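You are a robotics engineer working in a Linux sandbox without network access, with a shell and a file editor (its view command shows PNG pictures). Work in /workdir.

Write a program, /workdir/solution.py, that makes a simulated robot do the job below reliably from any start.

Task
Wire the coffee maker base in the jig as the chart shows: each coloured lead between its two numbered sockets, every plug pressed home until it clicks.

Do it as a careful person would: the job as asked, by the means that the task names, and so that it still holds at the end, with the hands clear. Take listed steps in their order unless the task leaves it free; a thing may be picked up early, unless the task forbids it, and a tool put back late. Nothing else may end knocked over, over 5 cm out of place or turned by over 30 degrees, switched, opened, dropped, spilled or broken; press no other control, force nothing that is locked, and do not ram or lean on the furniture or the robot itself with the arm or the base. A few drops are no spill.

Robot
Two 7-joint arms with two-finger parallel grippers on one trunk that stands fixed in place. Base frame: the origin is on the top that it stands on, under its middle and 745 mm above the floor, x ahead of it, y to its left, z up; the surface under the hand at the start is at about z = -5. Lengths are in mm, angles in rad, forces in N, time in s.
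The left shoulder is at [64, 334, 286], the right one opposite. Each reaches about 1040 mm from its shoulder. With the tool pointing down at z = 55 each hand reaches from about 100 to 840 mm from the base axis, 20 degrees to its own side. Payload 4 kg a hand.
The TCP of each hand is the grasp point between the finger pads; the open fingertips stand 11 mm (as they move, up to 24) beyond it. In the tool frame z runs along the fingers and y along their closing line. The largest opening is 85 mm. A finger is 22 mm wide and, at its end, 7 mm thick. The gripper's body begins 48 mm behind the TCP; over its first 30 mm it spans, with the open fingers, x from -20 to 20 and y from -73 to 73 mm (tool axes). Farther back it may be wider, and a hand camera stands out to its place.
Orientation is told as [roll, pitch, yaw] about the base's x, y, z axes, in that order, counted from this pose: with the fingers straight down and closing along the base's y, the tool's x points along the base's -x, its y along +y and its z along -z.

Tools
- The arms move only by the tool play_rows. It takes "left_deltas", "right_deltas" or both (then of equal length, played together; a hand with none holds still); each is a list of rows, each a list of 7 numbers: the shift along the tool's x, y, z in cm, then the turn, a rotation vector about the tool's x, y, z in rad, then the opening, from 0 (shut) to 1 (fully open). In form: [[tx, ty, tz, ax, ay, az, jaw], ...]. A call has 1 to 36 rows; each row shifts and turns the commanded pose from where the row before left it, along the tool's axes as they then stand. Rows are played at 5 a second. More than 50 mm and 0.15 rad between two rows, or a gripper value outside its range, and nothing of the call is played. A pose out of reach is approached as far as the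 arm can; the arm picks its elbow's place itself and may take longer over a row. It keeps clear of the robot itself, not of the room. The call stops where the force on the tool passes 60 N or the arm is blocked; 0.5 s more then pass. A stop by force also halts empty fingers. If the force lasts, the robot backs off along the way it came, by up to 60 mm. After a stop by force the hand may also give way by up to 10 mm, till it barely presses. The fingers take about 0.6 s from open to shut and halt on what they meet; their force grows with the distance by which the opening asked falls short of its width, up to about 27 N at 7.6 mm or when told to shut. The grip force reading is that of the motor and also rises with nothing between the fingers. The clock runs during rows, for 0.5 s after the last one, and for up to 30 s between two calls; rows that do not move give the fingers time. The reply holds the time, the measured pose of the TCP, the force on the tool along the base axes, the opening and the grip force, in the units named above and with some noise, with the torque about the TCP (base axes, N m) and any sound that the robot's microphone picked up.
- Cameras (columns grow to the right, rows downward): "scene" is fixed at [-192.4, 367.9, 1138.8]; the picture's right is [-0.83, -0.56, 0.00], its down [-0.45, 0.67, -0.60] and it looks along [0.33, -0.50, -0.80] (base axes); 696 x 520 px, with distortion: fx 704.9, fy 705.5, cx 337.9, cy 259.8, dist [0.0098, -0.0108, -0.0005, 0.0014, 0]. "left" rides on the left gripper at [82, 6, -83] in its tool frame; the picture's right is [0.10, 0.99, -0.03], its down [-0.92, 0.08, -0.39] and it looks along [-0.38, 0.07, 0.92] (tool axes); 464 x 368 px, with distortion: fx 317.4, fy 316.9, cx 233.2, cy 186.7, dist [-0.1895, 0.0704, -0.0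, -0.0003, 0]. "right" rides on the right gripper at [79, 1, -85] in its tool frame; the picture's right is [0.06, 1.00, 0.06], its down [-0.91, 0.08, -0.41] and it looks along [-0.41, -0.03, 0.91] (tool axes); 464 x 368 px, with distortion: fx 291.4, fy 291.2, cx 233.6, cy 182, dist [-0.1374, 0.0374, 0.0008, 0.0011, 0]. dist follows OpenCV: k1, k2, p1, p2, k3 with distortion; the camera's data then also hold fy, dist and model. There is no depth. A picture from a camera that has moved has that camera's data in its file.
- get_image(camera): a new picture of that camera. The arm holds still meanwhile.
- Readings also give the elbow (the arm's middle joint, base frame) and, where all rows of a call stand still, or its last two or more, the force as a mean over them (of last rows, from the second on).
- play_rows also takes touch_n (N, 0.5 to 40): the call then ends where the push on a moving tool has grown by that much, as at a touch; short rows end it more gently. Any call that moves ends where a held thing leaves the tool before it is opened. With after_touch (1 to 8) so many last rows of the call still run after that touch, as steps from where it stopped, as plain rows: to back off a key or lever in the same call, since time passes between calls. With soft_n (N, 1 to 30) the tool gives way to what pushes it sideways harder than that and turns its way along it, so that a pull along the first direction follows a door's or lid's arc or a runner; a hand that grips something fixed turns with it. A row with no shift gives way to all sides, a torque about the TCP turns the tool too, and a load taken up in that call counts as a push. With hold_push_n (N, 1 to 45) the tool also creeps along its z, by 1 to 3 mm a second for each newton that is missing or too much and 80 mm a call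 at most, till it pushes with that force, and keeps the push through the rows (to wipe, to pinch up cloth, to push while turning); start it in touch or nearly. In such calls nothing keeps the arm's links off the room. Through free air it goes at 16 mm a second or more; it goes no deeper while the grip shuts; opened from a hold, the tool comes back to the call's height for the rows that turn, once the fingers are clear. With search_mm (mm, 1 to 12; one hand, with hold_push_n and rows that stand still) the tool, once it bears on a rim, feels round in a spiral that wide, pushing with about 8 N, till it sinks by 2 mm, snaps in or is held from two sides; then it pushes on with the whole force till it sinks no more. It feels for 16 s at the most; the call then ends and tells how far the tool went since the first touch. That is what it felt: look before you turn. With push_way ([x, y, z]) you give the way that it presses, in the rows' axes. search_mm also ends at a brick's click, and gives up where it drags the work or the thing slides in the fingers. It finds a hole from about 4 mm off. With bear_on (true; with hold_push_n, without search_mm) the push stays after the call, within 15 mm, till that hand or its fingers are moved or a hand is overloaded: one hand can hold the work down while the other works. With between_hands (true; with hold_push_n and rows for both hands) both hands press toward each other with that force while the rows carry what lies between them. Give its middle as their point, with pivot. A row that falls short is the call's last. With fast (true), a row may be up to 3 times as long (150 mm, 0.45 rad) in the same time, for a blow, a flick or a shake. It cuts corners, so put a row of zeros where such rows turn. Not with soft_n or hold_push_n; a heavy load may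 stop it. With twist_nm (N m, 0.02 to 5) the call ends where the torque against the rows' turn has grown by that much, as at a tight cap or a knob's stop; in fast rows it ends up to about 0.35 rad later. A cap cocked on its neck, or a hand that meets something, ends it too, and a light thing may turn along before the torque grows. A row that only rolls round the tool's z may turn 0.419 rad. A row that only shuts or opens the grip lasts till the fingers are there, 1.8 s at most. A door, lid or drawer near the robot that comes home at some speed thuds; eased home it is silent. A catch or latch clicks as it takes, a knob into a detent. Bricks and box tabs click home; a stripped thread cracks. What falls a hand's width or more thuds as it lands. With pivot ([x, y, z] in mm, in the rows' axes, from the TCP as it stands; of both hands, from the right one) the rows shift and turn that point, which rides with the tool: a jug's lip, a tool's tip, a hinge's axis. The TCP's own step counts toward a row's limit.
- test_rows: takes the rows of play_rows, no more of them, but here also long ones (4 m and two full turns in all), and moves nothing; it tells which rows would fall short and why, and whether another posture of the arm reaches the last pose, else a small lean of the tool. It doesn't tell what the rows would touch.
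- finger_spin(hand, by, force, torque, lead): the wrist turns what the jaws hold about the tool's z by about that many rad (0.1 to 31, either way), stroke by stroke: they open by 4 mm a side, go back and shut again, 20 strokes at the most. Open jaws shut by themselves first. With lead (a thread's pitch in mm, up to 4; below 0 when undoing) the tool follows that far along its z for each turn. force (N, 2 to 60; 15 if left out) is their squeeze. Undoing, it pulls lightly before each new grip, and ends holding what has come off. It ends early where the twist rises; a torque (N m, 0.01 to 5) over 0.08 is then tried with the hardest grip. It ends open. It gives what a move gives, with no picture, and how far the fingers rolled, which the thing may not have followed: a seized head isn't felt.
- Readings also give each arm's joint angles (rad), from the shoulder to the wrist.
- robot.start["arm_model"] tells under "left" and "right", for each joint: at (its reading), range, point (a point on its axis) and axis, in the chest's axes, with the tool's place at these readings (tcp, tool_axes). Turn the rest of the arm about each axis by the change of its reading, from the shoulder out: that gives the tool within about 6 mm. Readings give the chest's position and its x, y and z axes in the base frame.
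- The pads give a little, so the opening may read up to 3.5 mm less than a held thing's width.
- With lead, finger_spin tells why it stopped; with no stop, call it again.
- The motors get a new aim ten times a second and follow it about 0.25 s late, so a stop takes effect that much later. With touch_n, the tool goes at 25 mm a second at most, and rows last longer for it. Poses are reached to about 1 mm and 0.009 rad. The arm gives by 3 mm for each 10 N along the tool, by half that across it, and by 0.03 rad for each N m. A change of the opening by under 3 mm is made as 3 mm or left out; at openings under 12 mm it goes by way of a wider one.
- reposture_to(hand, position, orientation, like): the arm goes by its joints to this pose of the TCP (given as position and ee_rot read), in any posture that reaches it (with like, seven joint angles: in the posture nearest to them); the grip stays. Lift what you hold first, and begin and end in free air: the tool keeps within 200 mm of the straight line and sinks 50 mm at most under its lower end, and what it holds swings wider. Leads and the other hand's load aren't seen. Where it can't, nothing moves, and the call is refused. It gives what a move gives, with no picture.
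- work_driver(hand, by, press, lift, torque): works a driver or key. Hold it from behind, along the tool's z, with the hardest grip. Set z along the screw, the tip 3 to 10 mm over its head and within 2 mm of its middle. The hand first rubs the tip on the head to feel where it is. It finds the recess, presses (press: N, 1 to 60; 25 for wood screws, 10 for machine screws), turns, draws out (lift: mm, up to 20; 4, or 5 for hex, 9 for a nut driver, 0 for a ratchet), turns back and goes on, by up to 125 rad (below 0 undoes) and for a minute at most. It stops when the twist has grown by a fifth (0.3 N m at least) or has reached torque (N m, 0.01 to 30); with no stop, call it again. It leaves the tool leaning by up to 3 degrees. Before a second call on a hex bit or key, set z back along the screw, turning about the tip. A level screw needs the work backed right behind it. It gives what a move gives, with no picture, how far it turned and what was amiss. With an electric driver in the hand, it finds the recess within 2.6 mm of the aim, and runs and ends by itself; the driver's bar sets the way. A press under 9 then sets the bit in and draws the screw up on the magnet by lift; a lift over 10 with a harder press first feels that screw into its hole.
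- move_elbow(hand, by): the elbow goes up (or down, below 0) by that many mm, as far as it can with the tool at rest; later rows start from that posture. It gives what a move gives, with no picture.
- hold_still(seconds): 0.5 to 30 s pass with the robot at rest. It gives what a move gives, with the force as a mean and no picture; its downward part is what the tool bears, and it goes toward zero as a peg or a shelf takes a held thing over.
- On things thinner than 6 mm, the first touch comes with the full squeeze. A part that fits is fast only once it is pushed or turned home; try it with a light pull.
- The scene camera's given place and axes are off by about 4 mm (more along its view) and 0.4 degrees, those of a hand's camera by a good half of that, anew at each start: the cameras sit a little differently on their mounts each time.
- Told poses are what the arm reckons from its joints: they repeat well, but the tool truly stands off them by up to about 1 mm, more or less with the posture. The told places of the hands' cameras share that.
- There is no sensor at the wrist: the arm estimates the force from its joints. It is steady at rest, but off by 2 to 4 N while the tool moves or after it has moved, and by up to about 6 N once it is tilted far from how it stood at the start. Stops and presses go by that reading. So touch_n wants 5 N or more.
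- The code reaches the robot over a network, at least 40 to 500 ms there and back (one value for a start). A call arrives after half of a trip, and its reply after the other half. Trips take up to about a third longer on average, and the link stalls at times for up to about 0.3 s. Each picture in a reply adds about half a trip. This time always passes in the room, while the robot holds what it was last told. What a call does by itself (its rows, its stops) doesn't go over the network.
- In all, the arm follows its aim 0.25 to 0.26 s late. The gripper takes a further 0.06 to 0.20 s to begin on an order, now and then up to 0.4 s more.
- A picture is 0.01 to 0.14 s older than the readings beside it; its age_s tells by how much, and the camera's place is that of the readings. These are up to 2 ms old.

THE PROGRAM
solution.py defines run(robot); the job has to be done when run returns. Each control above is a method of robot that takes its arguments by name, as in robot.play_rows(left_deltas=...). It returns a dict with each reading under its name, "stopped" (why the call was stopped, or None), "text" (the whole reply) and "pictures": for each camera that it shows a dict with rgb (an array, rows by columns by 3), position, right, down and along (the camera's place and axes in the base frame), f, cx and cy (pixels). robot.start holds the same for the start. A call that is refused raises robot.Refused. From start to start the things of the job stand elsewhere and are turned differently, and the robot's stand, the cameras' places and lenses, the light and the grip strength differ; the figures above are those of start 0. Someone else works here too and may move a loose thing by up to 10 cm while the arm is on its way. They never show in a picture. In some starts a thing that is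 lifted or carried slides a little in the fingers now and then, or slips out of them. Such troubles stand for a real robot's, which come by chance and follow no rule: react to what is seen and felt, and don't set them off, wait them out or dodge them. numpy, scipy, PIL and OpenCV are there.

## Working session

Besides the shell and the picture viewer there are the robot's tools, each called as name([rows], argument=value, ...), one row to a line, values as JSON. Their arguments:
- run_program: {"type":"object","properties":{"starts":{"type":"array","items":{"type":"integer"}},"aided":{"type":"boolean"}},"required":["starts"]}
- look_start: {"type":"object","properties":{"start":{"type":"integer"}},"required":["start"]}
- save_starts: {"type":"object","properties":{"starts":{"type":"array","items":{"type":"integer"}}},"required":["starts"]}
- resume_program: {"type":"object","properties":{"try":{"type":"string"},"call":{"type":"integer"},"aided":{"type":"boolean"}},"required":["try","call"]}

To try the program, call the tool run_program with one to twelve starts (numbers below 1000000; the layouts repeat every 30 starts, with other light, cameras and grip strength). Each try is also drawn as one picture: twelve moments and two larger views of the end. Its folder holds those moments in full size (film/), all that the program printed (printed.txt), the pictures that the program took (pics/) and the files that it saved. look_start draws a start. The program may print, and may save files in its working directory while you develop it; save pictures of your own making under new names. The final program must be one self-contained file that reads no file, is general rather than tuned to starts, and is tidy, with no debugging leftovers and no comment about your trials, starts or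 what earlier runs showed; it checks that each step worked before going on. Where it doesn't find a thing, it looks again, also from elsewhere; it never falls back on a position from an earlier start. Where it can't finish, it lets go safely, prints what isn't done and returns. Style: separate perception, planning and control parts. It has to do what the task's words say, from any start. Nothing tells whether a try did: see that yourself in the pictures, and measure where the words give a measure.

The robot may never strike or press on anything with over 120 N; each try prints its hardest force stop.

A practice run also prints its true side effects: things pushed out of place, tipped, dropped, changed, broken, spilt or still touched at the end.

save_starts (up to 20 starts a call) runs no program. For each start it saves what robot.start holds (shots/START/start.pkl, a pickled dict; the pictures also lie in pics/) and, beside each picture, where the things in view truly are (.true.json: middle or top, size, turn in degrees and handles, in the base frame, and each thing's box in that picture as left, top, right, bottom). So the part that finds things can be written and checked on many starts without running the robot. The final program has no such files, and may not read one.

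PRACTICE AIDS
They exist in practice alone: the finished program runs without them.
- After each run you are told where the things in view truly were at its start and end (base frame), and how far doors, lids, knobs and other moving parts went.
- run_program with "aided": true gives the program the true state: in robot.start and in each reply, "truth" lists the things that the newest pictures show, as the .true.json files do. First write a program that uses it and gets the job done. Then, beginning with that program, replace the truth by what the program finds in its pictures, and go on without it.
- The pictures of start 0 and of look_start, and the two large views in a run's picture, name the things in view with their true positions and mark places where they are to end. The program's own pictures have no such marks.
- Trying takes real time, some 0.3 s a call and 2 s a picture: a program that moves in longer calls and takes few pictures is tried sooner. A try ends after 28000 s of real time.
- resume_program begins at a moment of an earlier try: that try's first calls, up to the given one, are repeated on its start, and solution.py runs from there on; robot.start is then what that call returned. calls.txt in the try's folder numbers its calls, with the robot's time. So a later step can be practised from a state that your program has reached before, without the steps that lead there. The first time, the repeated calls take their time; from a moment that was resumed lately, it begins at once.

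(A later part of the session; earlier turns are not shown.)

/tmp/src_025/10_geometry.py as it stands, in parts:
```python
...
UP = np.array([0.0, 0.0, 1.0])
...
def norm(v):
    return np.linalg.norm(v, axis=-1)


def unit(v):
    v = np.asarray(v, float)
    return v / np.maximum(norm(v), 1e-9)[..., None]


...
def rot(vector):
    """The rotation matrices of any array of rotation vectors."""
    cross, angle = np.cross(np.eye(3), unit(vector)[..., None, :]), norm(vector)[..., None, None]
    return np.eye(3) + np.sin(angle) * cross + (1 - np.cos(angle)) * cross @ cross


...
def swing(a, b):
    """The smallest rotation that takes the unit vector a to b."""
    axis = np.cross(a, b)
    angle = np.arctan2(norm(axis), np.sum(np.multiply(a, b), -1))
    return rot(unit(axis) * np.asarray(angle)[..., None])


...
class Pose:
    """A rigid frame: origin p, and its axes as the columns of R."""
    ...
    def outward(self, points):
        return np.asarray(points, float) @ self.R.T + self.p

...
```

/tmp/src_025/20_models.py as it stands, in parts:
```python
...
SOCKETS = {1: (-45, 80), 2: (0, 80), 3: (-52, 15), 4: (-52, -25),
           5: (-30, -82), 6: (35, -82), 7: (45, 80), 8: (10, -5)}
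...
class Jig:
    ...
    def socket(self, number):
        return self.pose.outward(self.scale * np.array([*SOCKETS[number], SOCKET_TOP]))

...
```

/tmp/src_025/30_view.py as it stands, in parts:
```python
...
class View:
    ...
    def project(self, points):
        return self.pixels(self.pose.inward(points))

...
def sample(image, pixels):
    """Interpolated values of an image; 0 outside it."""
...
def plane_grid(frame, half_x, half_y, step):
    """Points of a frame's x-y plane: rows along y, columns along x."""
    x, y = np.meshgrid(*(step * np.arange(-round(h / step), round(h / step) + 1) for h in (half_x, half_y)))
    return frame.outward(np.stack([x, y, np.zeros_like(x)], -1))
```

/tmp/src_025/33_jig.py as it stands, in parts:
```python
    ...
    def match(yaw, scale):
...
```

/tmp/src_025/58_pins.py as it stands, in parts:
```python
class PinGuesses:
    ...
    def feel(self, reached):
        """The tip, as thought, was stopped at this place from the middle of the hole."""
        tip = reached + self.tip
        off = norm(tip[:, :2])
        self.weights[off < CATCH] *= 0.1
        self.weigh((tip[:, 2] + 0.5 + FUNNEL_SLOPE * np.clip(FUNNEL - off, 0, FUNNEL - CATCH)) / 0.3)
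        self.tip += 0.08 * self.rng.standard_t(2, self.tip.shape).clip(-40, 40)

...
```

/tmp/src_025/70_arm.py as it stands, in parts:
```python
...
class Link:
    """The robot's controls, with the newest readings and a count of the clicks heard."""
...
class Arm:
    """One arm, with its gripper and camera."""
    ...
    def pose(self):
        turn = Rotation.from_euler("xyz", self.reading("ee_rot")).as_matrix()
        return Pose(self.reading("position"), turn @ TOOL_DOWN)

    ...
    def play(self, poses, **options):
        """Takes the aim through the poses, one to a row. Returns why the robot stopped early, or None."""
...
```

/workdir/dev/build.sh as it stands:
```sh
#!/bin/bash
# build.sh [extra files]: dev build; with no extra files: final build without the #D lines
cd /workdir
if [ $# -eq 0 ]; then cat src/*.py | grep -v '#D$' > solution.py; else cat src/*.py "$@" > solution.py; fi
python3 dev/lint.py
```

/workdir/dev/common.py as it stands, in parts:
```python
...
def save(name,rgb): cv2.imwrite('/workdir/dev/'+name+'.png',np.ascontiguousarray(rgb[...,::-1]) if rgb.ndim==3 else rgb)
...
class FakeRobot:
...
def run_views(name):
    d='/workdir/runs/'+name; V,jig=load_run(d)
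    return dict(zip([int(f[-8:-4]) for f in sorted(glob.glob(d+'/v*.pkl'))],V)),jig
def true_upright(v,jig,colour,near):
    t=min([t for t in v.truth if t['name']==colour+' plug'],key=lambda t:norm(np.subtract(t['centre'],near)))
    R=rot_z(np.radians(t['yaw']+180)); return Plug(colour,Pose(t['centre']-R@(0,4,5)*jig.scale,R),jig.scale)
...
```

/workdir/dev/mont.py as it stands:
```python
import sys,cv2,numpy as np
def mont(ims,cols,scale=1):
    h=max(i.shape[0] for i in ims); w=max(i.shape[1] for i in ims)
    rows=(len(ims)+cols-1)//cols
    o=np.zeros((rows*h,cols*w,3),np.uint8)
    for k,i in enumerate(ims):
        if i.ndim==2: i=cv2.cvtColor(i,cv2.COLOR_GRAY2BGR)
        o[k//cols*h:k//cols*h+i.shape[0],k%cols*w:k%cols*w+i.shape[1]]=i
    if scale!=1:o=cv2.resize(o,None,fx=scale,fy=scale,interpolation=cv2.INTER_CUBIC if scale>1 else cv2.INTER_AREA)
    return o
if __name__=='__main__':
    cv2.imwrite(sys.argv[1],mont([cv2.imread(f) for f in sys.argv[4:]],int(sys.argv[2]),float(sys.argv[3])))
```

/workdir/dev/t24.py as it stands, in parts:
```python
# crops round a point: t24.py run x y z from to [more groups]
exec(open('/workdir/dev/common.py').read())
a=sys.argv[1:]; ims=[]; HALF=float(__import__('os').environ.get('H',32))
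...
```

```bash
cd /workdir && grep -v "no way\|close\|cal \|search" runs/028_start248/notes.log | awk '{n=substr($1,2)+0; if(n>=340&&n<=640)print}' | cut -c1-135
```

```text
#344 measure right 4 0.22 0.35 4.00 
#345 MOVE red 11.1 r x12>0 h150 x t15/59 turn-40 at[-3.5 -141.3 83.0] then 0.0 l x12>5 h-45 x t90/0 turn-195
#348 entry [-0.31 0.23 -0.00] 
#350 entry [0.00 0.00 0.00] 
#354 grip 5.30 13.56 [0.60 -0.40 -1.00] [26.1] 
#362 offered (0.20 1.00 [0.12 -0.21 0.04] err[-0.65 -0.52 -0.30] yaw-2 tilt47/47) err[-0.95 -0.63 -0.08] yaw1 tilt46/47
#364 offered (0.17 1.00 [0.01 0.16 0.08] err[-0.76 -0.37 -0.27] yaw-4 tilt46/47) err[-0.65 -0.52 -0.30] yaw-2 tilt47/47
#369 grip 13.60 13.56 [2.6 -2.9 -2.3] [28.1] err[0.24 -0.37 -0.27] yaw-2 tilt46/46
#378 aim -0.35 [0.10 -0.39 0.00] err[-0.47 -0.42 -0.15] yaw-2 tilt0/1
#382 probe [0.20 -0.20 -0.05] [-0.2 -0.6 -1.9] [0.90 -0.30 1.10] err[-0.33 -0.08 0.38] yaw-1 tilt0/1
#387 probe [0.00 -0.40 0.14] [0.3 -0.7 -2.5] [2.0 -1.1 3.1] err[0.10 -0.04 -0.11] yaw-1 tilt1/1
#392 probe [-0.20 -0.40 0.41] [-0.2 -0.4 -2.1] [1.3 -0.3 1.8] err[-0.17 0.19 0.25] yaw-1 tilt0/0
#397 probe [-0.40 -0.40 0.41] [0.2 -0.2 -2.2] [2.6 -0.6 1.7] err[0.20 0.32 0.13] yaw-1 tilt0/0
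#402 probe [-0.20 -0.60 0.46] [0.2 -0.4 -2.8] [2.3 -2.2 0.7] err[0.17 0.25 0.54] yaw-1 tilt1/1
#407 probe [-0.40 -0.60 0.70] [0.9 -0.0 -2.3] [3.0 -1.5 1.5] err[-0.21 -0.45 0.05] yaw-0 tilt1/1
#412 probe [0.00 -0.60 0.72] [-0.1 -0.4 -2.8] [1.4 -1.4 2.1] err[-0.27 0.12 -0.46] yaw-0 tilt1/1
#417 probe [0.20 -0.60 0.91] [-0.3 -0.1 -3.0] [1.5 -0.9 1.7] err[-0.31 0.45 0.28] yaw0 tilt0/0
#422 probe [0.20 -0.60 1.10] [-0.3 -0.2 -2.8] [2.4 -2.7 2.1] err[-0.33 0.35 0.51] yaw-1 tilt0/0
#427 probe [0.40 -0.80 1.15] [-0.6 -0.2 -2.8] [2.2 -1.8 2.4] err[-0.64 0.32 0.48] yaw-0 tilt0/0
#432 probe [0.4 -0.8 1.2] [0.0 -0.2 -3.0] [1.0 -1.7 2.2] err[-0.09 0.40 0.34] yaw0 tilt1/1
#437 probe [0.2 -0.8 1.2] [-0.4 -0.3 -2.8] [1.9 -1.3 1.4] err[-0.57 0.26 0.53] yaw0 tilt1/1
#442 probe [0.4 -0.8 1.2] [-0.1 -0.2 -3.0] [-0.6 9.5 25.5] err[-0.18 0.37 0.35] yaw0 tilt1/1
#447 probe [0.4 -1.0 1.3] [0.1 -0.2 -3.4] [1.8 -2.7 1.6] err[-0.00 -0.61 -0.06] yaw0 tilt1/1
#452 probe [0.0 -0.8 1.7] [0.2 -0.3 -3.0] [2.2 -0.2 1.8] err[0.08 0.27 0.34] yaw0 tilt1/1
#457 probe [0.2 -1.0 1.5] [-0.3 -0.1 -3.0] [2.2 -2.2 3.5] err[-0.26 0.37 0.33] yaw-0 tilt0/0
#471 SETBACK a red plug doesn't go into its hole
#489 measure left 4 0.14 0.27 3.99 err[0.01 0.06 0.48] yaw-0 tilt57/57
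#490 MOVE red 6.9 l x-35>5 h-45 y t27/30 turn-8
#493 entry [0.05 0.05 0.00] err[0.01 0.06 0.48] yaw-0 tilt57/57
#495 entry [-0.36 -0.27 0.00] err[0.01 0.06 0.48] yaw-0 tilt57/57
#499 grip 13.60 13.56 [2.6 -0.4 3.0] [27.6] err[-0.99 0.06 0.48] yaw-0 tilt57/58
#504 aim -0.70 False err[0.39 -0.51 0.68] yaw0 tilt0/1
#508 probe [0.20 0.20 -0.53] [-0.3 -1.3 -2.3] [1.2 7.8 23.7] err[-0.25 -0.37 0.01] yaw-0 tilt1/0
#513 probe [0.20 0.20 0.37] [-0.4 -1.0 -2.2] [2.5 -2.7 -1.4] err[-0.50 -0.06 0.12] yaw-0 tilt0/1
#518 probe [0.20 0.00 0.47] [-0.2 -1.3 -2.0] [2.0 -2.9 -0.1] err[-0.27 -0.40 0.31] yaw-0 tilt0/1
#523 probe [0.20 0.00 0.46] [-0.2 -0.8 -2.5] [1.8 -3.0 -0.4] err[-0.19 0.15 0.78] yaw-0 tilt1/0
#528 probe [0.20 -0.20 0.65] [-0.5 -1.0 -2.4] [1.6 -2.9 1.9] err[-0.53 -0.03 0.89] yaw1 tilt1/1
#533 probe [0.20 -0.20 0.72] [-0.3 -1.1 -2.4] [2.0 -3.2 -0.1] err[-0.35 -0.15 0.90] yaw-0 tilt0/1
#538 probe [0.20 0.00 0.75] [-0.2 -1.1 -2.5] [1.6 -2.1 0.4] err[-0.24 -0.08 0.79] yaw-0 tilt1/1
#543 probe [0.20 -0.20 0.81] [-0.7 -0.8 -2.1] [1.9 -1.4 1.6] err[0.31 0.13 0.17] yaw-0 tilt1/1
#548 probe [0.00 -0.20 0.71] [0.3 -0.9 -2.4] [1.1 -1.4 1.3] err[0.28 0.08 0.90] yaw-0 tilt1/0
#553 probe [0.00 -0.20 0.81] [0.1 -1.1 -2.8] [2.9 -1.1 0.8] err[0.07 -0.14 0.49] yaw0 tilt1/1
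#558 probe [-0.20 -0.20 0.92] [0.4 -1.1 -2.6] [1.4 -2.0 0.6] err[-0.62 -0.13 0.68] yaw-0 tilt1/1
#563 probe [-0.20 -0.20 1.01] [0.2 -0.9 -2.6] [1.1 -2.3 1.8] err[0.13 -0.00 0.71] yaw1 tilt0/1
#568 probe [-0.20 -0.20 1.04] [-0.2 -0.8 -2.9] [1.7 -2.2 0.4] err[-0.24 0.22 0.39] yaw-0 tilt1/1
#573 probe [0.0 -0.4 1.2] [-0.2 -1.1 -2.2] [1.2 -2.8 2.4] err[-0.19 -0.17 1.07] yaw-0 tilt1/1
#578 probe [-0.20 -0.40 1.05] [-0.3 -1.0 -2.8] [1.7 -4.2 0.2] err[-0.34 -0.11 0.45] yaw-0 tilt0/1
#583 probe [-0.20 -0.20 1.15] [0.1 -0.5 -5.4] [2.3 -4.1 -3.6] err[-0.03 -0.54 0.88] yaw1 tilt1/1
#586 press 40.00 0.10 [4.2 0.7 -2.8] 7
#589 press 50.00 0.20 [4.9 -1.3 -3.5] 7
#596 press 50.00 1.20 [3.4 -0.7 0.1] 7
#599 SETBACK a red plug didn't click
#601 unwound left [0.1 0.2 -0.0 1.5 0.0 1.5 -0.0]
#603 unwound right [-1.2 0.2 -0.1 1.4 0.0 1.5 -0.0]
#615 measure left 4 0.22 0.10 3.98 err[0.09 -0.46 0.33] yaw-0 tilt14/13
#618 MOVE red 5.6 r x-30>5 h-45 x t37/30 turn1
#621 entry [0.00 0.00 0.00] err[0.09 -0.47 0.34] yaw-0 tilt14/13
#623 entry [0.00 0.00 0.00] err[0.09 -0.47 0.34] yaw-0 tilt14/13
#627 grip 13.60 13.56 [4.2 1.6 -2.1] [27.8] err[0.09 -0.47 0.34] yaw-0 tilt14/13
#632 SETBACK the right hand didn't arrive (stopped in row 3 (right hand): the force on the tool changed by as much as was asked; the co
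```

```bash
cd /workdir && cat dev/t24.py; cat > dev/t53.py <<'E'
exec(open('/workdir/dev/common.py').read())
V,jig=run_views(sys.argv[1]); s=jig.socket(int(sys.argv[2])); half=float(sys.argv[3]); ims=[]
for k in map(int,sys.argv[4:]):
    k=min(V,key=lambda n:abs(n-k)); v=V[k]
    fr=Pose(s,swing(v.pose.R[:,2],unit(s-v.pose.p))@v.pose.R)
    im=np.ascontiguousarray(np.uint8(sample(v.rgb,v.project(plane_grid(fr,half,half,half/140)))))
    cv2.putText(im,str(k),(4,20),0,.6,(255,255,0),2); cv2.circle(im,(140,140),2,(0,255,255),-1); ims.append(im)
save('m1',mont(ims,4,1))
E
OMP_NUM_THREADS=1 python3 dev/t53.py 028_start248 5 60 335 344 378 480 504 609 615 942
```

```text
# crops round a point: t24.py run x y z from to [more groups]
exec(open('/workdir/dev/common.py').read())
a=sys.argv[1:]; ims=[]; HALF=float(__import__('os').environ.get('H',32))
for i in range(0,len(a),6):
    P=np.array(a[i+1:i+4],float); row=[]
    for f in sorted(glob.glob(f'/workdir/runs/{a[i]}/v*.pkl')):
        n=int(f[-8:-4])
        if int(a[i+4])<=n<=int(a[i+5]):
            x=pickle.load(open(f,'rb')); m=Mount(); m.twist=x['twist']; v=View(x['pic'],m,Pose(x['p'],x['R']),x['w'])
            px=v.project(P)
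            if not(0<px[0]<464 and 0<px[1]<368): continue
            fr=Pose(P,swing(v.pose.R[:,2],unit(P-v.pose.p))@v.pose.R)
            im=np.ascontiguousarray((255*(sample(v.rgb,v.project(plane_grid(fr,HALF,HALF,HALF/100)))/255.)**.75).astype(np.uint8)); cv2.putText(im,str(n),(2,14),0,.5,(255,255,0),1); row.append((norm(P-v.pose.p)+300*unit(v.pose.p-P)[2]+200*(not v.shows(P)),n,im))
    row=[r[2] for r in sorted(sorted(row,key=lambda r:r[0])[:6],key=lambda r:r[1])]; ims+=row+[np.zeros_like(row[0])]*(6-len(row))
save('m1',mont(ims,6,1))
```

View /workdir/dev/m1.png

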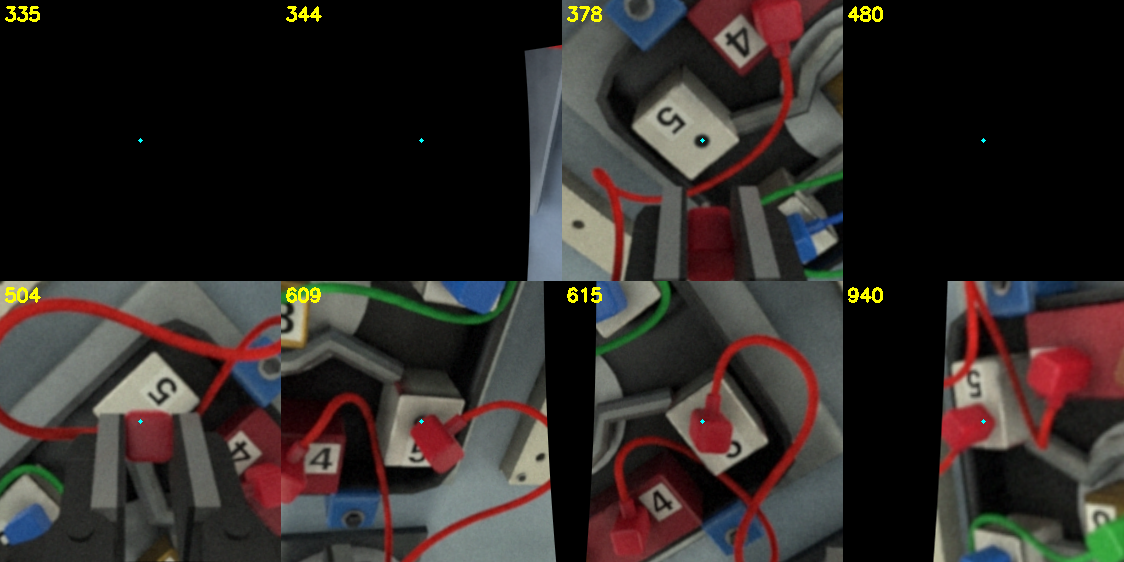

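```bash
cd /workdir && grep "MOVE\|probe\|press\| in \|aim" runs/028_start248/notes.log | awk '{n=substr($1,2)+0; if(n<340||n>=880)print}' | cut -c1-110; awk '{n=substr($1,2)+0; if(n>=433&&n<=444)print}' runs/028_start248/calls.log | sed 's/ q\[[^]]*\]//' | cut -c1-130; grep "close" runs/028_start248/notes.log | awk '{n=substr($1,2)+0; if(n>=433&&n<=444)print}'; OMP_NUM_THREADS=1 python3 - <<'E'
exec(open('/workdir/dev/common.py').read())
V,jig=run_views('028_start248')
print(jig.state)
for s in SOCKETS:
    c=[k for k,v in {'brown': [1, 3], 'red': [4, 5], 'blue': [2, 6], 'green': [7, 8]}.items() if s in v][0]
    print(s,jig.socket(s),true_upright(V[max(V)],jig,c,jig.socket(s)).pose.p-jig.socket(s))
E
```

```text
#60 MOVE brown 3.0 l x-70>3 h150 x t0/0 turn62
#71 aim None [-0.09 0.04 0.00] err[-0.70 0.35 0.99] yaw-0 tilt0/0
#75 probe [0.00 0.00 -0.64] [0.14 -0.02 -1.20] [1.7 0.5 2.8] err[-0.68 -0.01 1.09] yaw-0 tilt0/0
#80 probe [0.80 -0.20 -0.29] [-0.8 -0.3 -1.8] [0.5 -0.2 2.4] err[-0.58 -0.31 0.49] yaw-0 tilt0/0
#85 probe [0.80 -0.60 -0.04] [-0.6 -0.1 -2.3] [2.2 -0.6 2.5] err[-0.43 -0.04 0.99] yaw-0 tilt0/0
#90 probe [1.2 -0.6 0.3] [-0.1 0.3 -6.0] [1.0 7.6 25.0] err[0.13 0.37 0.30] yaw-0 tilt0/0
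#92 press 40.00 0.70 [2.7 -0.4 2.0] 1
#93 press 40.00 0.00 [1.5 0.3 0.9] 1
#93 in err[0.29 -0.04 0.62] yaw0 tilt0/0
#102 MOVE brown 1.7 l x-26>1 h120 x t0/0 turn-36
#113 aim -0.25 [-0.15 0.10 0.00] err[-0.16 -0.11 0.41] yaw0 tilt0/0
#117 probe [0.00 0.00 -0.08] [-0.1 -0.6 -1.5] [1.2 0.0 2.0] err[0.02 -0.49 0.71] yaw0 tilt0/0
#122 probe [-0.20 -0.20 -0.06] [-0.0 -0.5 -2.2] [1.1 -0.9 1.4] err[0.06 -0.37 1.01] yaw0 tilt0/0
#127 probe [-0.20 -0.40 0.19] [0.1 -0.3 -8.2] [0.7 7.6 24.6] err[0.25 -0.13 1.00] yaw0 tilt0/0
#129 press 40.00 0.10 [3.6 0.6 1.7] 2
#129 in err[0.29 0.04 0.54] yaw0 tilt0/0
#138 MOVE blue 3.1 l x26>2 h75 x t0/0 turn-13
#149 aim 0.40 [-0.14 -0.07 0.00] err[-0.1 -0.1 1.5] yaw0 tilt0/0
#153 probe [0.00 -0.20 -0.30] [-0.2 -0.4 -1.6] [3.0 -1.5 2.9] err[0.37 -0.33 0.58] yaw0 tilt0/0
#158 probe [-0.20 -0.40 -0.04] [-0.2 -0.5 -1.6] [3.9 0.1 2.5] err[-0.6 -0.4 1.6] yaw0 tilt0/0
#163 probe [-0.20 -0.60 -0.01] [0.6 -0.0 -1.8] [1.6 -0.5 3.2] err[0.2 0.1 1.4] yaw0 tilt0/0
#168 probe [0.00 -0.80 0.09] [0.5 -0.0 -1.9] [2.8 -1.2 1.6] err[0.1 0.1 1.3] yaw0 tilt0/0
#173 probe [0.00 -0.80 0.17] [0.2 0.1 -6.8] [-0.3 7.1 25.2] err[-0.3 0.2 1.4] yaw0 tilt0/0
#175 press 40.00 0.00 [3.7 -1.0 1.6] 3
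#175 in err[-0.27 0.18 0.52] yaw0 tilt0/0
#184 MOVE blue 2.8 l x70>6 h75 x t10/10 turn-66
#195 aim 0.30 [0.33 -0.00 -0.00] err[0.7 -0.2 1.8] yaw-1 tilt0/0
#199 probe [0.00 -0.20 -0.35] [0.2 -0.8 -1.8] [-1.2 7.4 22.4] err[-0.5 -0.1 1.4] yaw0 tilt1/0
#204 probe [0.00 -0.20 0.06] [0.5 -0.1 -2.3] [-1.2 7.5 23.7] err[-0.20 0.49 0.86] yaw0 tilt0/0
#209 probe [0.20 -0.40 0.32] [0.0 -0.4 -2.2] [0.3 7.8 23.7] err[-0.67 0.18 0.96] yaw0 tilt0/0
#214 probe [0.20 -0.60 0.43] [0.1 -0.1 -3.5] [-0.2 4.5 20.4] err[0.40 -0.42 0.66] yaw0 tilt1/0
#217 probe [0.20 -0.80 0.85] [0.3 -0.0 -5.3] [-0.9 4.7 23.8] err[0.64 -0.34 0.86] yaw0 tilt1/0
#219 press 40.00 1.40 [2.8 -2.5 1.3] 4
#221 press 40.00 0.20 [2.7 -3.1 1.2] 4
#221 in err[0.05 -0.50 0.49] yaw0 tilt0/1
#234 MOVE green 5.1 r x26>8 h-60 x t20/20 turn32
#245 aim 0.10 False err[0.04 -0.66 0.08] yaw-0 tilt0/0
#249 probe [0.00 0.00 -0.42] [-0.2 -0.5 -5.7] [0.00 -0.10 -1.00] err[-0.07 -0.88 0.40] yaw0 tilt0/0
#251 press 40.00 4.30 [0.10 1.00 0.20] 5
#252 press 40.00 0.00 [0.70 0.60 0.00] 5
#252 in err[-0.04 -0.42 0.45] yaw0 tilt0/0
#264 MOVE green 2.1 r x71>7 h-45 x t5/0 turn119
#275 aim 0.10 [-0.18 -0.26 0.00] err[-0.37 -0.32 0.09] yaw1 tilt0/1
#279 probe [0.00 0.00 -0.20] [0.4 0.1 -7.4] [0.6 0.1 -5.7] err[0.24 -0.71 -0.19] yaw1 tilt0/1
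#281 press 40.00 2.70 [0.10 -0.10 -0.40] 6
#282 press 40.00 0.00 [0.20 -0.20 -0.40] 6
#282 in err[-0.03 -0.55 0.53] yaw0 tilt0/0
#303 MOVE red 12.1 r x-26>4 h-30 x t20/20 turn60 spot[25.0 -250.0]
#323 aim None False err[0.24 0.07 0.78] yaw0 tilt0/0
#327 probe [0.00 0.00 -0.64] [0.1 -0.1 -5.8] [1.3 0.0 -1.4] err[0.03 -0.72 0.49] yaw0 tilt0/0
#329 press 40.00 3.70 [0.90 0.60 0.50] 7
#330 press 40.00 0.00 [0.80 0.80 -0.60] 7
#330 in err[-0.19 0.39 0.61] yaw0 tilt0/0
#882 MOVE red 8.5 l x-32>5 h-45 y t7/10 turn-1
#895 aim -0.10 False err[0.08 0.01 0.01] yaw0 tilt0/1
#899 probe [0.00 0.00 -0.22] [0.2 -0.6 -2.1] [2.0 -2.2 2.5] err[-0.92 0.38 0.24] yaw-0 tilt0/1
#904 probe [0.20 -0.20 0.20] [-0.8 -1.0 -2.0] [-0.4 6.8 24.1] err[-0.78 -0.04 0.34] yaw-0 tilt1/1
#909 probe [0.20 -0.20 0.32] [-0.1 -0.5 -2.8] [-1.1 6.6 23.3] err[-0.15 -0.52 0.54] yaw-0 tilt1/1
#914 probe [0.00 -0.40 0.65] [0.0 -0.2 -2.9] [-0.6 6.8 23.1] err[-0.03 -0.30 0.43] yaw-0 tilt0/1
#919 probe [0.00 -0.60 0.91] [0.5 -0.1 -2.9] [-0.5 5.3 22.2] err[-0.53 -0.20 0.43] yaw-0 tilt0/1
#924 probe [0.20 -0.60 1.08] [0.0 -0.1 -4.3] [-0.3 3.7 20.1] err[-0.03 -0.20 0.03] yaw-0 tilt0/1
#927 probe [0.2 -0.8 1.3] [-0.1 -0.0 -7.0] [-0.7 4.6 24.5] err[-0.14 -0.02 0.28] yaw-0 tilt1/1
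#929 press 40.00 0.30 [1.7 -3.7 -0.2] 8
#929 in err[-0.12 -0.15 0.61] yaw0 tilt0/1
#433 1307s t=861.7 play_rows left 4  p[224.3, -337.4, 86.3] F[1.2, -3.6, -1.1] w13.6 
#434 1309s t=862.6 play_rows left 1 {'touch_n': 10.0} p[224.7, -338.7, 84.3] F[1.8, -1.7, -0.1] w13.6 
#435 1311s t=863.9 play_rows left 3 {'touch_n': 10.0} p[225.6, -337.8, 81.0] F[2.3, -1.7, 0.9] w13.6 
#436 1313s t=865.2 play_rows left 3 {'touch_n': 10.0} p[224.0, -338.1, 77.6] F[1.8, -2.4, 1.1] w13.6 
#437 1318s t=869.2 play_rows left 15 {'touch_n': 28.0} p[224.4, -338.8, 75.0] F[1.9, -1.3, 1.4] w13.6 ["stopped in row 15 (left ha
#438 1321s t=870.7 play_rows left 4  p[224.6, -338.1, 86.6] F[1.5, -2.1, -0.6] w13.6 
#439 1322s t=871.6 play_rows left 1 {'touch_n': 10.0} p[224.8, -338.3, 84.6] F[2.1, -2.0, -0.1] w13.6 
#440 1324s t=873.0 play_rows left 3 {'touch_n': 10.0} p[224.7, -338.2, 81.0] F[1.4, -2.2, 0.8] w13.6 
#441 1326s t=874.3 play_rows left 3 {'touch_n': 10.0} p[225.5, -337.3, 77.8] F[2.1, -2.2, 0.8] w13.6 
#442 1331s t=878.0 play_rows left 15 {'touch_n': 28.0} p[224.8, -338.6, 74.8] F[-0.6, 9.5, 25.5] w13.6 
#443 1332s t=879.5 play_rows left 4  p[224.9, -338.6, 74.9] F[1.2, 2.0, 10.5] w13.6 
#444 1335s t=881.4 play_rows left 6 {'touch_n': 10.0} p[224.6, -337.9, 83.7] F[2.1, -2.0, -1.2] w13.6 
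#434   close 8 [0.13 0.71 0.00]
#435   close 4 [-0.77 -0.19 0.00]
#436   close 1 [0.83 0.11 0.00]
#439   close 8 [-0.10 0.43 0.00]
#440   close 4 [-0.00 0.33 0.00]
#441   close 1 [-0.80 -0.57 0.00]
#444   close 8 [-0.06 0.50 0.00]
[ 261.44 -264.94   -4.73   -0.03    0.97]
1 [ 220.15 -186.33   39.77] [-0.22 -0.02 -0.61]
2 [ 263.67 -187.58   39.77] [ 0.33 -0.16 -0.61]
3 [ 211.57 -248.99   39.77] [-0.22  0.06 -0.61]
4 [ 210.46 -287.67   39.77] [ 0.19 -0.39 -0.61]
5 [ 230.15 -343.41   39.77] [ 0.12  0.15 -0.61]
6 [ 293.01 -345.22   39.77] [-0.01  0.48 -0.61]
7 [ 307.19 -188.83   39.77] [ 0.13  0.62 -0.61]
8 [ 270.97 -270.06   39.77] [ 0.09  0.41 -0.61]
```

```bash
cd /workdir && sed -n 8,62p src/50_motion.py; cat > dev/t54.py <<'E'
exec(open('/workdir/dev/common.py').read())
D=[]
for f in sorted(glob.glob('runs/02[1-68]_start*/calls.log')):
    n=int(f.split('start')[1].split('/')[0]); prev=None
    for l in open(f):
        m=re.match(r"#\d+ \S+ \S+ play_rows (\w+) (\d+) (\{.*?\})? p(\[.*?\]) F(\[.*?\]) w\S+ q(\[.*?\])(.*)",l)
        if not m: prev=None; continue
        cur=dict(n=n,side=m[1],rows=int(m[2]),o=m[3],p=np.array(eval(m[4])),F=np.array(eval(m[5])),q=np.array(eval(m[6])),stop='stopped' in m[7])
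        if prev and cur['rows']==15 and cur['o'] and '28' in cur['o'] and not cur['stop'] and prev['rows']==3 and not prev['stop'] and cur['F'][2]-prev['F'][2]>12:
            D.append((cur,cur['p']-(prev['p']-22*UP),cur['F']-prev['F']))
        prev=cur
S=FakeRobot(0).start
def jac(side,q):
    m=S['arm_model'][side]; T=Pose((0,0,286.)); P=[];A=[]
    for at,pt,ax,a in zip(m['at'],m['point'],m['axis'],q):
        P.append(T.outward(pt)); A.append(T.R@ax); R=rot(np.multiply(ax,a-at)); T=T@Pose(pt-R@pt,R)
    tcp=T.outward(m['tcp']); return np.cross(A,tcp-np.array(P)),tcp,P
X=[jac(c['side'],c['q']) for c,_,_ in D]
print(len(D),sum(c['side']=='left' for c,_,_ in D),max(norm(x[1]-c['p']) for x,(c,_,_) in zip(X,D)))
def C(k,J): return np.diag([k[7],k[7],k[8]])+np.einsum('j,ja,jb->ab',k[:7],J,J)*1e-6
r=least_squares(lambda k:np.concatenate([np.linalg.solve(C(k,x[0]),d)-F for x,(_,d,F) in zip(X,D)]),np.r_[[.7]*7,.15,.3],bounds=(0.01,20),loss='soft_l1'); k=r.x
print(k,r.fun.reshape(-1,3).std(0))
rows=[]
for x,(c,d,F) in zip(X,D):
    sh=x[2][1]; u=(c['p']-sh)*(1,1,0); cz=C(k,x[0])[:,2]; w=np.cross(UP,unit(u))
    rows.append((norm(u),c['side']=='left',d[2]/F[2],cz[2],F@unit(u)/F[2],F@w/F[2],cz@unit(u)/cz[2],cz@w/cz[2],unit(u)@C(k,x[0])@unit(u)))
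rows=np.array(sorted(rows))
for part in np.array_split(rows,8): print(part.mean(0),part.std(0)[[4,6,7]])
E
OMP_NUM_THREADS=1 python3 dev/t54.py
```

```text
class Reach:
    """What one arm can do, judged from the place of its wrist with the elbow up. Takes many poses at once."""

    def __init__(self, model, chest):
        points = chest.outward(model["point"])
        self.shoulder = np.array([*points[0, :2], points[1, 2]])
        self.upper, self.fore = norm(points[3] - points[1]), norm(points[5] - points[3])
        self.hand = norm(chest.outward(model["tcp"]) - points[5])
        self.near, self.far = (self.span(bend) for bend in (model["range"][3][1], 0.25))
        self.max_bend, self.max_spin = model["range"][5][1], model["range"][6][1]
        self.turn_sign = float(np.sign(model["axis"][0][2]))
        self.spin_sign = np.sign(np.dot(model["axis"][6], model["tool_axes"][2]))

    def span(self, bend):
        return np.sqrt(self.upper ** 2 + self.fore ** 2 + 2 * self.upper * self.fore * np.cos(bend))

    def wrist(self, p, pointing):
        return p - self.hand * pointing

    def elbow(self, wrist):
        span = np.clip(norm(wrist - self.shoulder), self.near, self.far)[..., None]
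        out = unit(wrist - self.shoulder)
        along = (self.upper ** 2 - self.fore ** 2 + span ** 2) / (2 * span)
        return self.shoulder + along * out + np.sqrt(self.upper ** 2 - along ** 2) * unit(UP - out * out[..., 2:])

    def neutral(self, p, pointing):
        """The tool's axes with the last joint at the middle of its range."""
        return swing(-UP, pointing) @ rot_z(heading(self.wrist(p, pointing) - self.shoulder) + np.pi) @ TOOL_DOWN

    def spin(self, p, R):
        local = np.swapaxes(self.neutral(p, R[..., 2]), -1, -2) @ R
        return np.arctan2(local[..., 1, 0], local[..., 0, 0])

    def turn(self, start_p, start_R, p, R):
        """How far the tool turns about the vertical between two poses, with the last joint within its range."""
        ends = [heading(self.wrist(p, R[..., 2]) - self.shoulder) - self.spin(p, R)
                for p, R in ((start_p, start_R), (p, R))]
        return ends[1] - ends[0]

    def slack(self, p, R):
        """Roughly how many mm a pose lies within the arm's limits."""
        wrist = self.wrist(p, R[..., 2])
        span = norm(wrist - self.shoulder)
        bend = np.arccos(np.clip(np.sum(unit(wrist - self.elbow(wrist)) * R[..., 2], -1), -1, 1))
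        return np.min([span - self.near, self.far - span, norm((wrist - self.shoulder)[..., :2]) - 190,
                       wrist[..., 0] - self.shoulder[0] + 60, 200 * (self.max_bend - bend),
                       100 * (self.max_spin - 0.1 - np.abs(self.spin(p, R)))], 0)

    def fold(self, p, pointing):
        """How far the hand is bent down and inward from the forearm; below 0 the wrist flips over."""
        wrist = self.wrist(p, pointing)
        inward = unit(np.cross(np.cross(UP, wrist - self.shoulder), wrist - self.elbow(wrist)))
        return np.sum(inward * pointing, -1)

    def lean(self, p, pointing):
326 296 6.526153354668377
[ 1.51  0.84  1.4   3.46  0.01  0.01 20.    0.56  0.27] [1.16 1.37 1.58]
[354.6    0.27   0.39   0.45  -0.2   -0.02   0.67   0.03   1.65] [0.09 0.23 0.06]
[478.51   1.     0.46   0.6   -0.31  -0.     0.76   0.01   1.57] [0.05 0.03 0.03]
[506.58   1.     0.49   0.65  -0.31  -0.01   0.74   0.01   1.52] [0.06 0.03 0.02]
[532.4    1.     0.53   0.69  -0.36   0.     0.72   0.01   1.48] [0.05 0.02 0.02]
[560.58   1.     0.56   0.73  -0.34  -0.03   0.68   0.01   1.4 ] [0.09 0.04 0.01]
[593.65   1.     0.6    0.78  -0.36  -0.01   0.63   0.01   1.31] [0.06 0.06 0.02]
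[630.71   1.     0.64   0.86  -0.4   -0.02   0.61  -0.     1.26] [0.08 0.03 0.02]
[687.66   1.     0.74   0.98  -0.41  -0.02   0.54  -0.     1.13] [0.07 0.03 0.04]
```

```bash
cd /workdir && cat > dev/e_jam.py <<'E'
def note(*a): pass
def run(robot):
    link=Link(robot)
    side=min(('left','right'),key=lambda s:link.readings[s+'_position'][2])
    arm=Arm.__new__(Arm); arm.link,arm.side=link,side; arm.aim=arm.pose; arm.opening=0; arm.free_moves=0
    u=(np.array([64,334 if side=='left' else -334,0])-arm.pose.p)*(1,1,0); p0=arm.pose.p; F0=arm.force; print(side,norm(u).round(),p0,F0); u=unit(u)
    for lean in (0.2,0,0.1,0.2,0.3,0.4):
        start=arm.aim; d=18 if side=='left' else 10
        s=arm.feel(d*(lean*u-UP),40); F=arm.force-F0; p=arm.pose.p-p0
        print(lean,s,'in/z: F %.1f %.1f p %.1f %.1f'%(F@u,F[2],p@u,p[2]),len(link.sounds))
        arm.play([arm.pose]*2); arm.play([arm.pose]*2)
E
dev/build.sh dev/e_jam.py >/dev/null; grep -h "probe" runs/028_start248/notes.log | head -0; sed -n '278,279p;326,327p;116,117p' runs/028_start248/calls.log | cut -c1-110
```

```text
#116 286s t=212.4 play_rows left 3 {'touch_n': 10.0} p[220.1, -187.2, 79.1] F[1.4, 0.1, -0.3] w13.6 q[1.48, 0.
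#117 291s t=215.8 play_rows left 15 {'touch_n': 28.0} p[220.0, -186.9, 76.6] F[1.2, 0.0, 2.0] w13.6 q[1.47, 0.
#278 749s t=522.1 play_rows right 3 {'touch_n': 10.0} p[307.4, -189.3, 78.1] F[1.5, -0.4, -0.5] w13.6 q[-0.16,
#279 756s t=525.1 play_rows right 15 {'touch_n': 28.0} p[307.5, -188.9, 70.0] F[0.6, 0.1, -5.7] w13.6 q[-0.12,
#326 936s t=646.9 play_rows right 3 {'touch_n': 10.0} p[216.5, -291.4, 80.8] F[2.2, -0.6, -1.2] w13.6 q[-0.82,
#327 942s t=649.9 play_rows right 15 {'touch_n': 28.0} p[216.8, -291.2, 73.7] F[1.3, 0.0, -1.4] w13.6 q[-0.8, 
```

resume_program(try="028_start248", call=198)

```text
start 248: the program ran to its end; ended at 395 s after 18 calls; force stops 0; side effects: cw blue lead b is still touched; picture: runs/029_start248/film.png
truly, at the start (base frame, mm): brown lead middle [221.0, -4.0, 3.0]; brown plug middle [197.0, -84.0, 15.0], turned 178.0 degrees; brown plug middle [241.0, -85.0, 15.0], turned 178.0 degrees; blue lead middle [316.0, -6.0, 3.0]; blue plug middle [293.0, -87.0, 15.0], turned 178.0 degrees; blue plug middle [336.0, -88.0, 15.0], turned 178.0 degrees; red lead middle [198.0, -475.0, 4.0]; red plug middle [177.0, -405.0, 2.0], turned 147.0 degrees; red plug middle [231.0, -443.0, 15.0], turned -2.0 degrees; green lead middle [303.0, -526.0, 3.0]; green plug middle [283.0, -444.0, 15.0], turned -2.0 degrees; green plug middle [326.0, -446.0, 15.0], turned -2.0 degrees; wiring chart middle [620.0, -237.0, 137.0], turned -98.0 degrees; crate middle [647.0, 216.0, 53.0], turned -100.0 degrees
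truly, at the end (base frame, mm): brown lead middle [156.0, -169.0, 20.0]; brown plug middle [208.0, -247.0, 44.0], turned -120.0 degrees; brown plug middle [218.0, -183.0, 44.0], turned -150.0 degrees; blue lead middle [325.0, -215.0, 37.0]; blue plug middle [265.0, -184.0, 44.0], turned 165.0 degrees; blue plug middle [294.0, -340.0, 49.0], turned 166.0 degrees; red lead middle [198.0, -475.0, 4.0]; red plug middle [177.0, -405.0, 2.0], turned 147.0 degrees; red plug middle [231.0, -443.0, 15.0], turned -2.0 degrees; green lead middle [303.0, -526.0, 3.0]; green plug middle [283.0, -444.0, 15.0], turned -2.0 degrees; green plug middle [326.0, -446.0, 15.0], turned -2.0 degrees; wiring chart middle [620.0, -237.0, 137.0], turned -98.0 degrees; crate middle [278.0, -762.0, 30.0], turned -4.0 degrees
left 713.0 [ 294.2 -341.1   80.6] [ 2.4 -1.6 -0.2]
0.2 False in/z: F 0.2 14.5 p 0.4 -3.8 0
0 False in/z: F 8.3 22.5 p 0.5 -4.2 0
0.1 False in/z: F 4.7 21.9 p 0.8 -4.3 0
0.2 False in/z: F 2.8 18.3 p 1.5 -4.5 0
0.3 False in/z: F -1.0 21.7 p 2.7 -4.8 0
0.4 False in/z: F -4.9 16.8 p 3.8 -5.0 0
```

resume_program(try="028_start248", call=116)

```text
start 248: the program ran to its end; ended at 246 s after 18 calls; force stops 0; side effects: cw brown lead b is still touched; picture: runs/030_start248/film.png
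truly, at the start (base frame, mm): brown lead middle [221.0, -4.0, 3.0]; brown plug middle [197.0, -84.0, 15.0], turned 178.0 degrees; brown plug middle [241.0, -85.0, 15.0], turned 178.0 degrees; blue lead middle [316.0, -6.0, 3.0]; blue plug middle [293.0, -87.0, 15.0], turned 178.0 degrees; blue plug middle [336.0, -88.0, 15.0], turned 178.0 degrees; red lead middle [198.0, -475.0, 4.0]; red plug middle [177.0, -405.0, 2.0], turned 147.0 degrees; red plug middle [231.0, -443.0, 15.0], turned -2.0 degrees; green lead middle [303.0, -526.0, 3.0]; green plug middle [283.0, -444.0, 15.0], turned -2.0 degrees; green plug middle [326.0, -446.0, 15.0], turned -2.0 degrees; wiring chart middle [620.0, -237.0, 137.0], turned -98.0 degrees; crate middle [647.0, 216.0, 53.0], turned -100.0 degrees
truly, at the end (base frame, mm): brown lead middle [156.0, -169.0, 19.0]; blue lead middle [316.0, -6.0, 3.0]; blue plug middle [336.0, -88.0, 15.0], turned 178.0 degrees; red lead middle [198.0, -475.0, 4.0]; red plug middle [177.0, -405.0, 2.0], turned 147.0 degrees; red plug middle [231.0, -443.0, 15.0], turned -2.0 degrees; green lead middle [303.0, -526.0, 3.0]; green plug middle [283.0, -444.0, 15.0], turned -2.0 degrees; green plug middle [326.0, -446.0, 15.0], turned -2.0 degrees; crate middle [278.0, -762.0, 30.0], turned -4.0 degrees; wiring chart middle [620.0, -237.0, 137.0], turned -98.0 degrees
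left 544.0 [ 220.  -187.3   79.2] [ 1.4  0.1 -0.3]
0.2 False in/z: F 0.4 22.0 p 1.3 -5.5 0
0 False in/z: F 5.6 26.7 p 1.5 -9.5 1
0.1 False in/z: F 3.4 33.4 p 1.7 -10.4 1
0.2 False in/z: F -0.3 32.7 p 2.1 -10.4 1
0.3 False in/z: F -2.7 32.3 p 2.6 -10.2 1
0.4 False in/z: F -5.1 31.3 p 3.3 -10.2 1
```

resume_program(try="028_start248", call=278)

```text
start 248: the program ran to its end; ended at 549 s after 18 calls; force stops 0; side effects: cw green lead b is still touched; picture: runs/031_start248/film.png
truly, at the start (base frame, mm): brown lead middle [221.0, -4.0, 3.0]; brown plug middle [197.0, -84.0, 15.0], turned 178.0 degrees; brown plug middle [241.0, -85.0, 15.0], turned 178.0 degrees; blue lead middle [316.0, -6.0, 3.0]; blue plug middle [293.0, -87.0, 15.0], turned 178.0 degrees; blue plug middle [336.0, -88.0, 15.0], turned 178.0 degrees; red lead middle [198.0, -475.0, 4.0]; red plug middle [177.0, -405.0, 2.0], turned 147.0 degrees; red plug middle [231.0, -443.0, 15.0], turned -2.0 degrees; green lead middle [303.0, -526.0, 3.0]; green plug middle [283.0, -444.0, 15.0], turned -2.0 degrees; green plug middle [326.0, -446.0, 15.0], turned -2.0 degrees; wiring chart middle [620.0, -237.0, 137.0], turned -98.0 degrees; crate middle [647.0, 216.0, 53.0], turned -100.0 degrees
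truly, at the end (base frame, mm): brown lead middle [156.0, -169.0, 20.0]; brown plug middle [208.0, -247.0, 44.0], turned -120.0 degrees; brown plug middle [218.0, -183.0, 44.0], turned -150.0 degrees; blue lead middle [326.0, -215.0, 36.0]; blue plug middle [265.0, -184.0, 44.0], turned 165.0 degrees; blue plug middle [294.0, -341.0, 44.0], turned 165.0 degrees; red lead middle [198.0, -475.0, 4.0]; red plug middle [177.0, -405.0, 2.0], turned 177.0 degrees; red plug middle [231.0, -442.0, 15.0], turned -1.0 degrees; green lead middle [312.0, -302.0, 43.0]; green plug middle [273.0, -273.0, 44.0], turned 30.0 degrees; green plug middle [309.0, -191.0, 49.0], turned 44.0 degrees; wiring chart middle [620.0, -237.0, 137.0], turned -98.0 degrees
right 283.0 [ 307.3 -189.3   78. ] [ 1.5 -0.4 -0.5]
0.2 False in/z: F 0.1 15.3 p -0.1 -4.9 0
0 False in/z: F 4.4 27.1 p -0.3 -6.3 0
0.1 False in/z: F 2.8 27.9 p -0.1 -6.3 0
0.2 False in/z: F 1.0 25.9 p 0.1 -6.3 0
0.3 False in/z: F 1.0 24.7 p 0.5 -6.6 0
0.4 False in/z: F 1.6 25.4 p 1.0 -6.6 0
```

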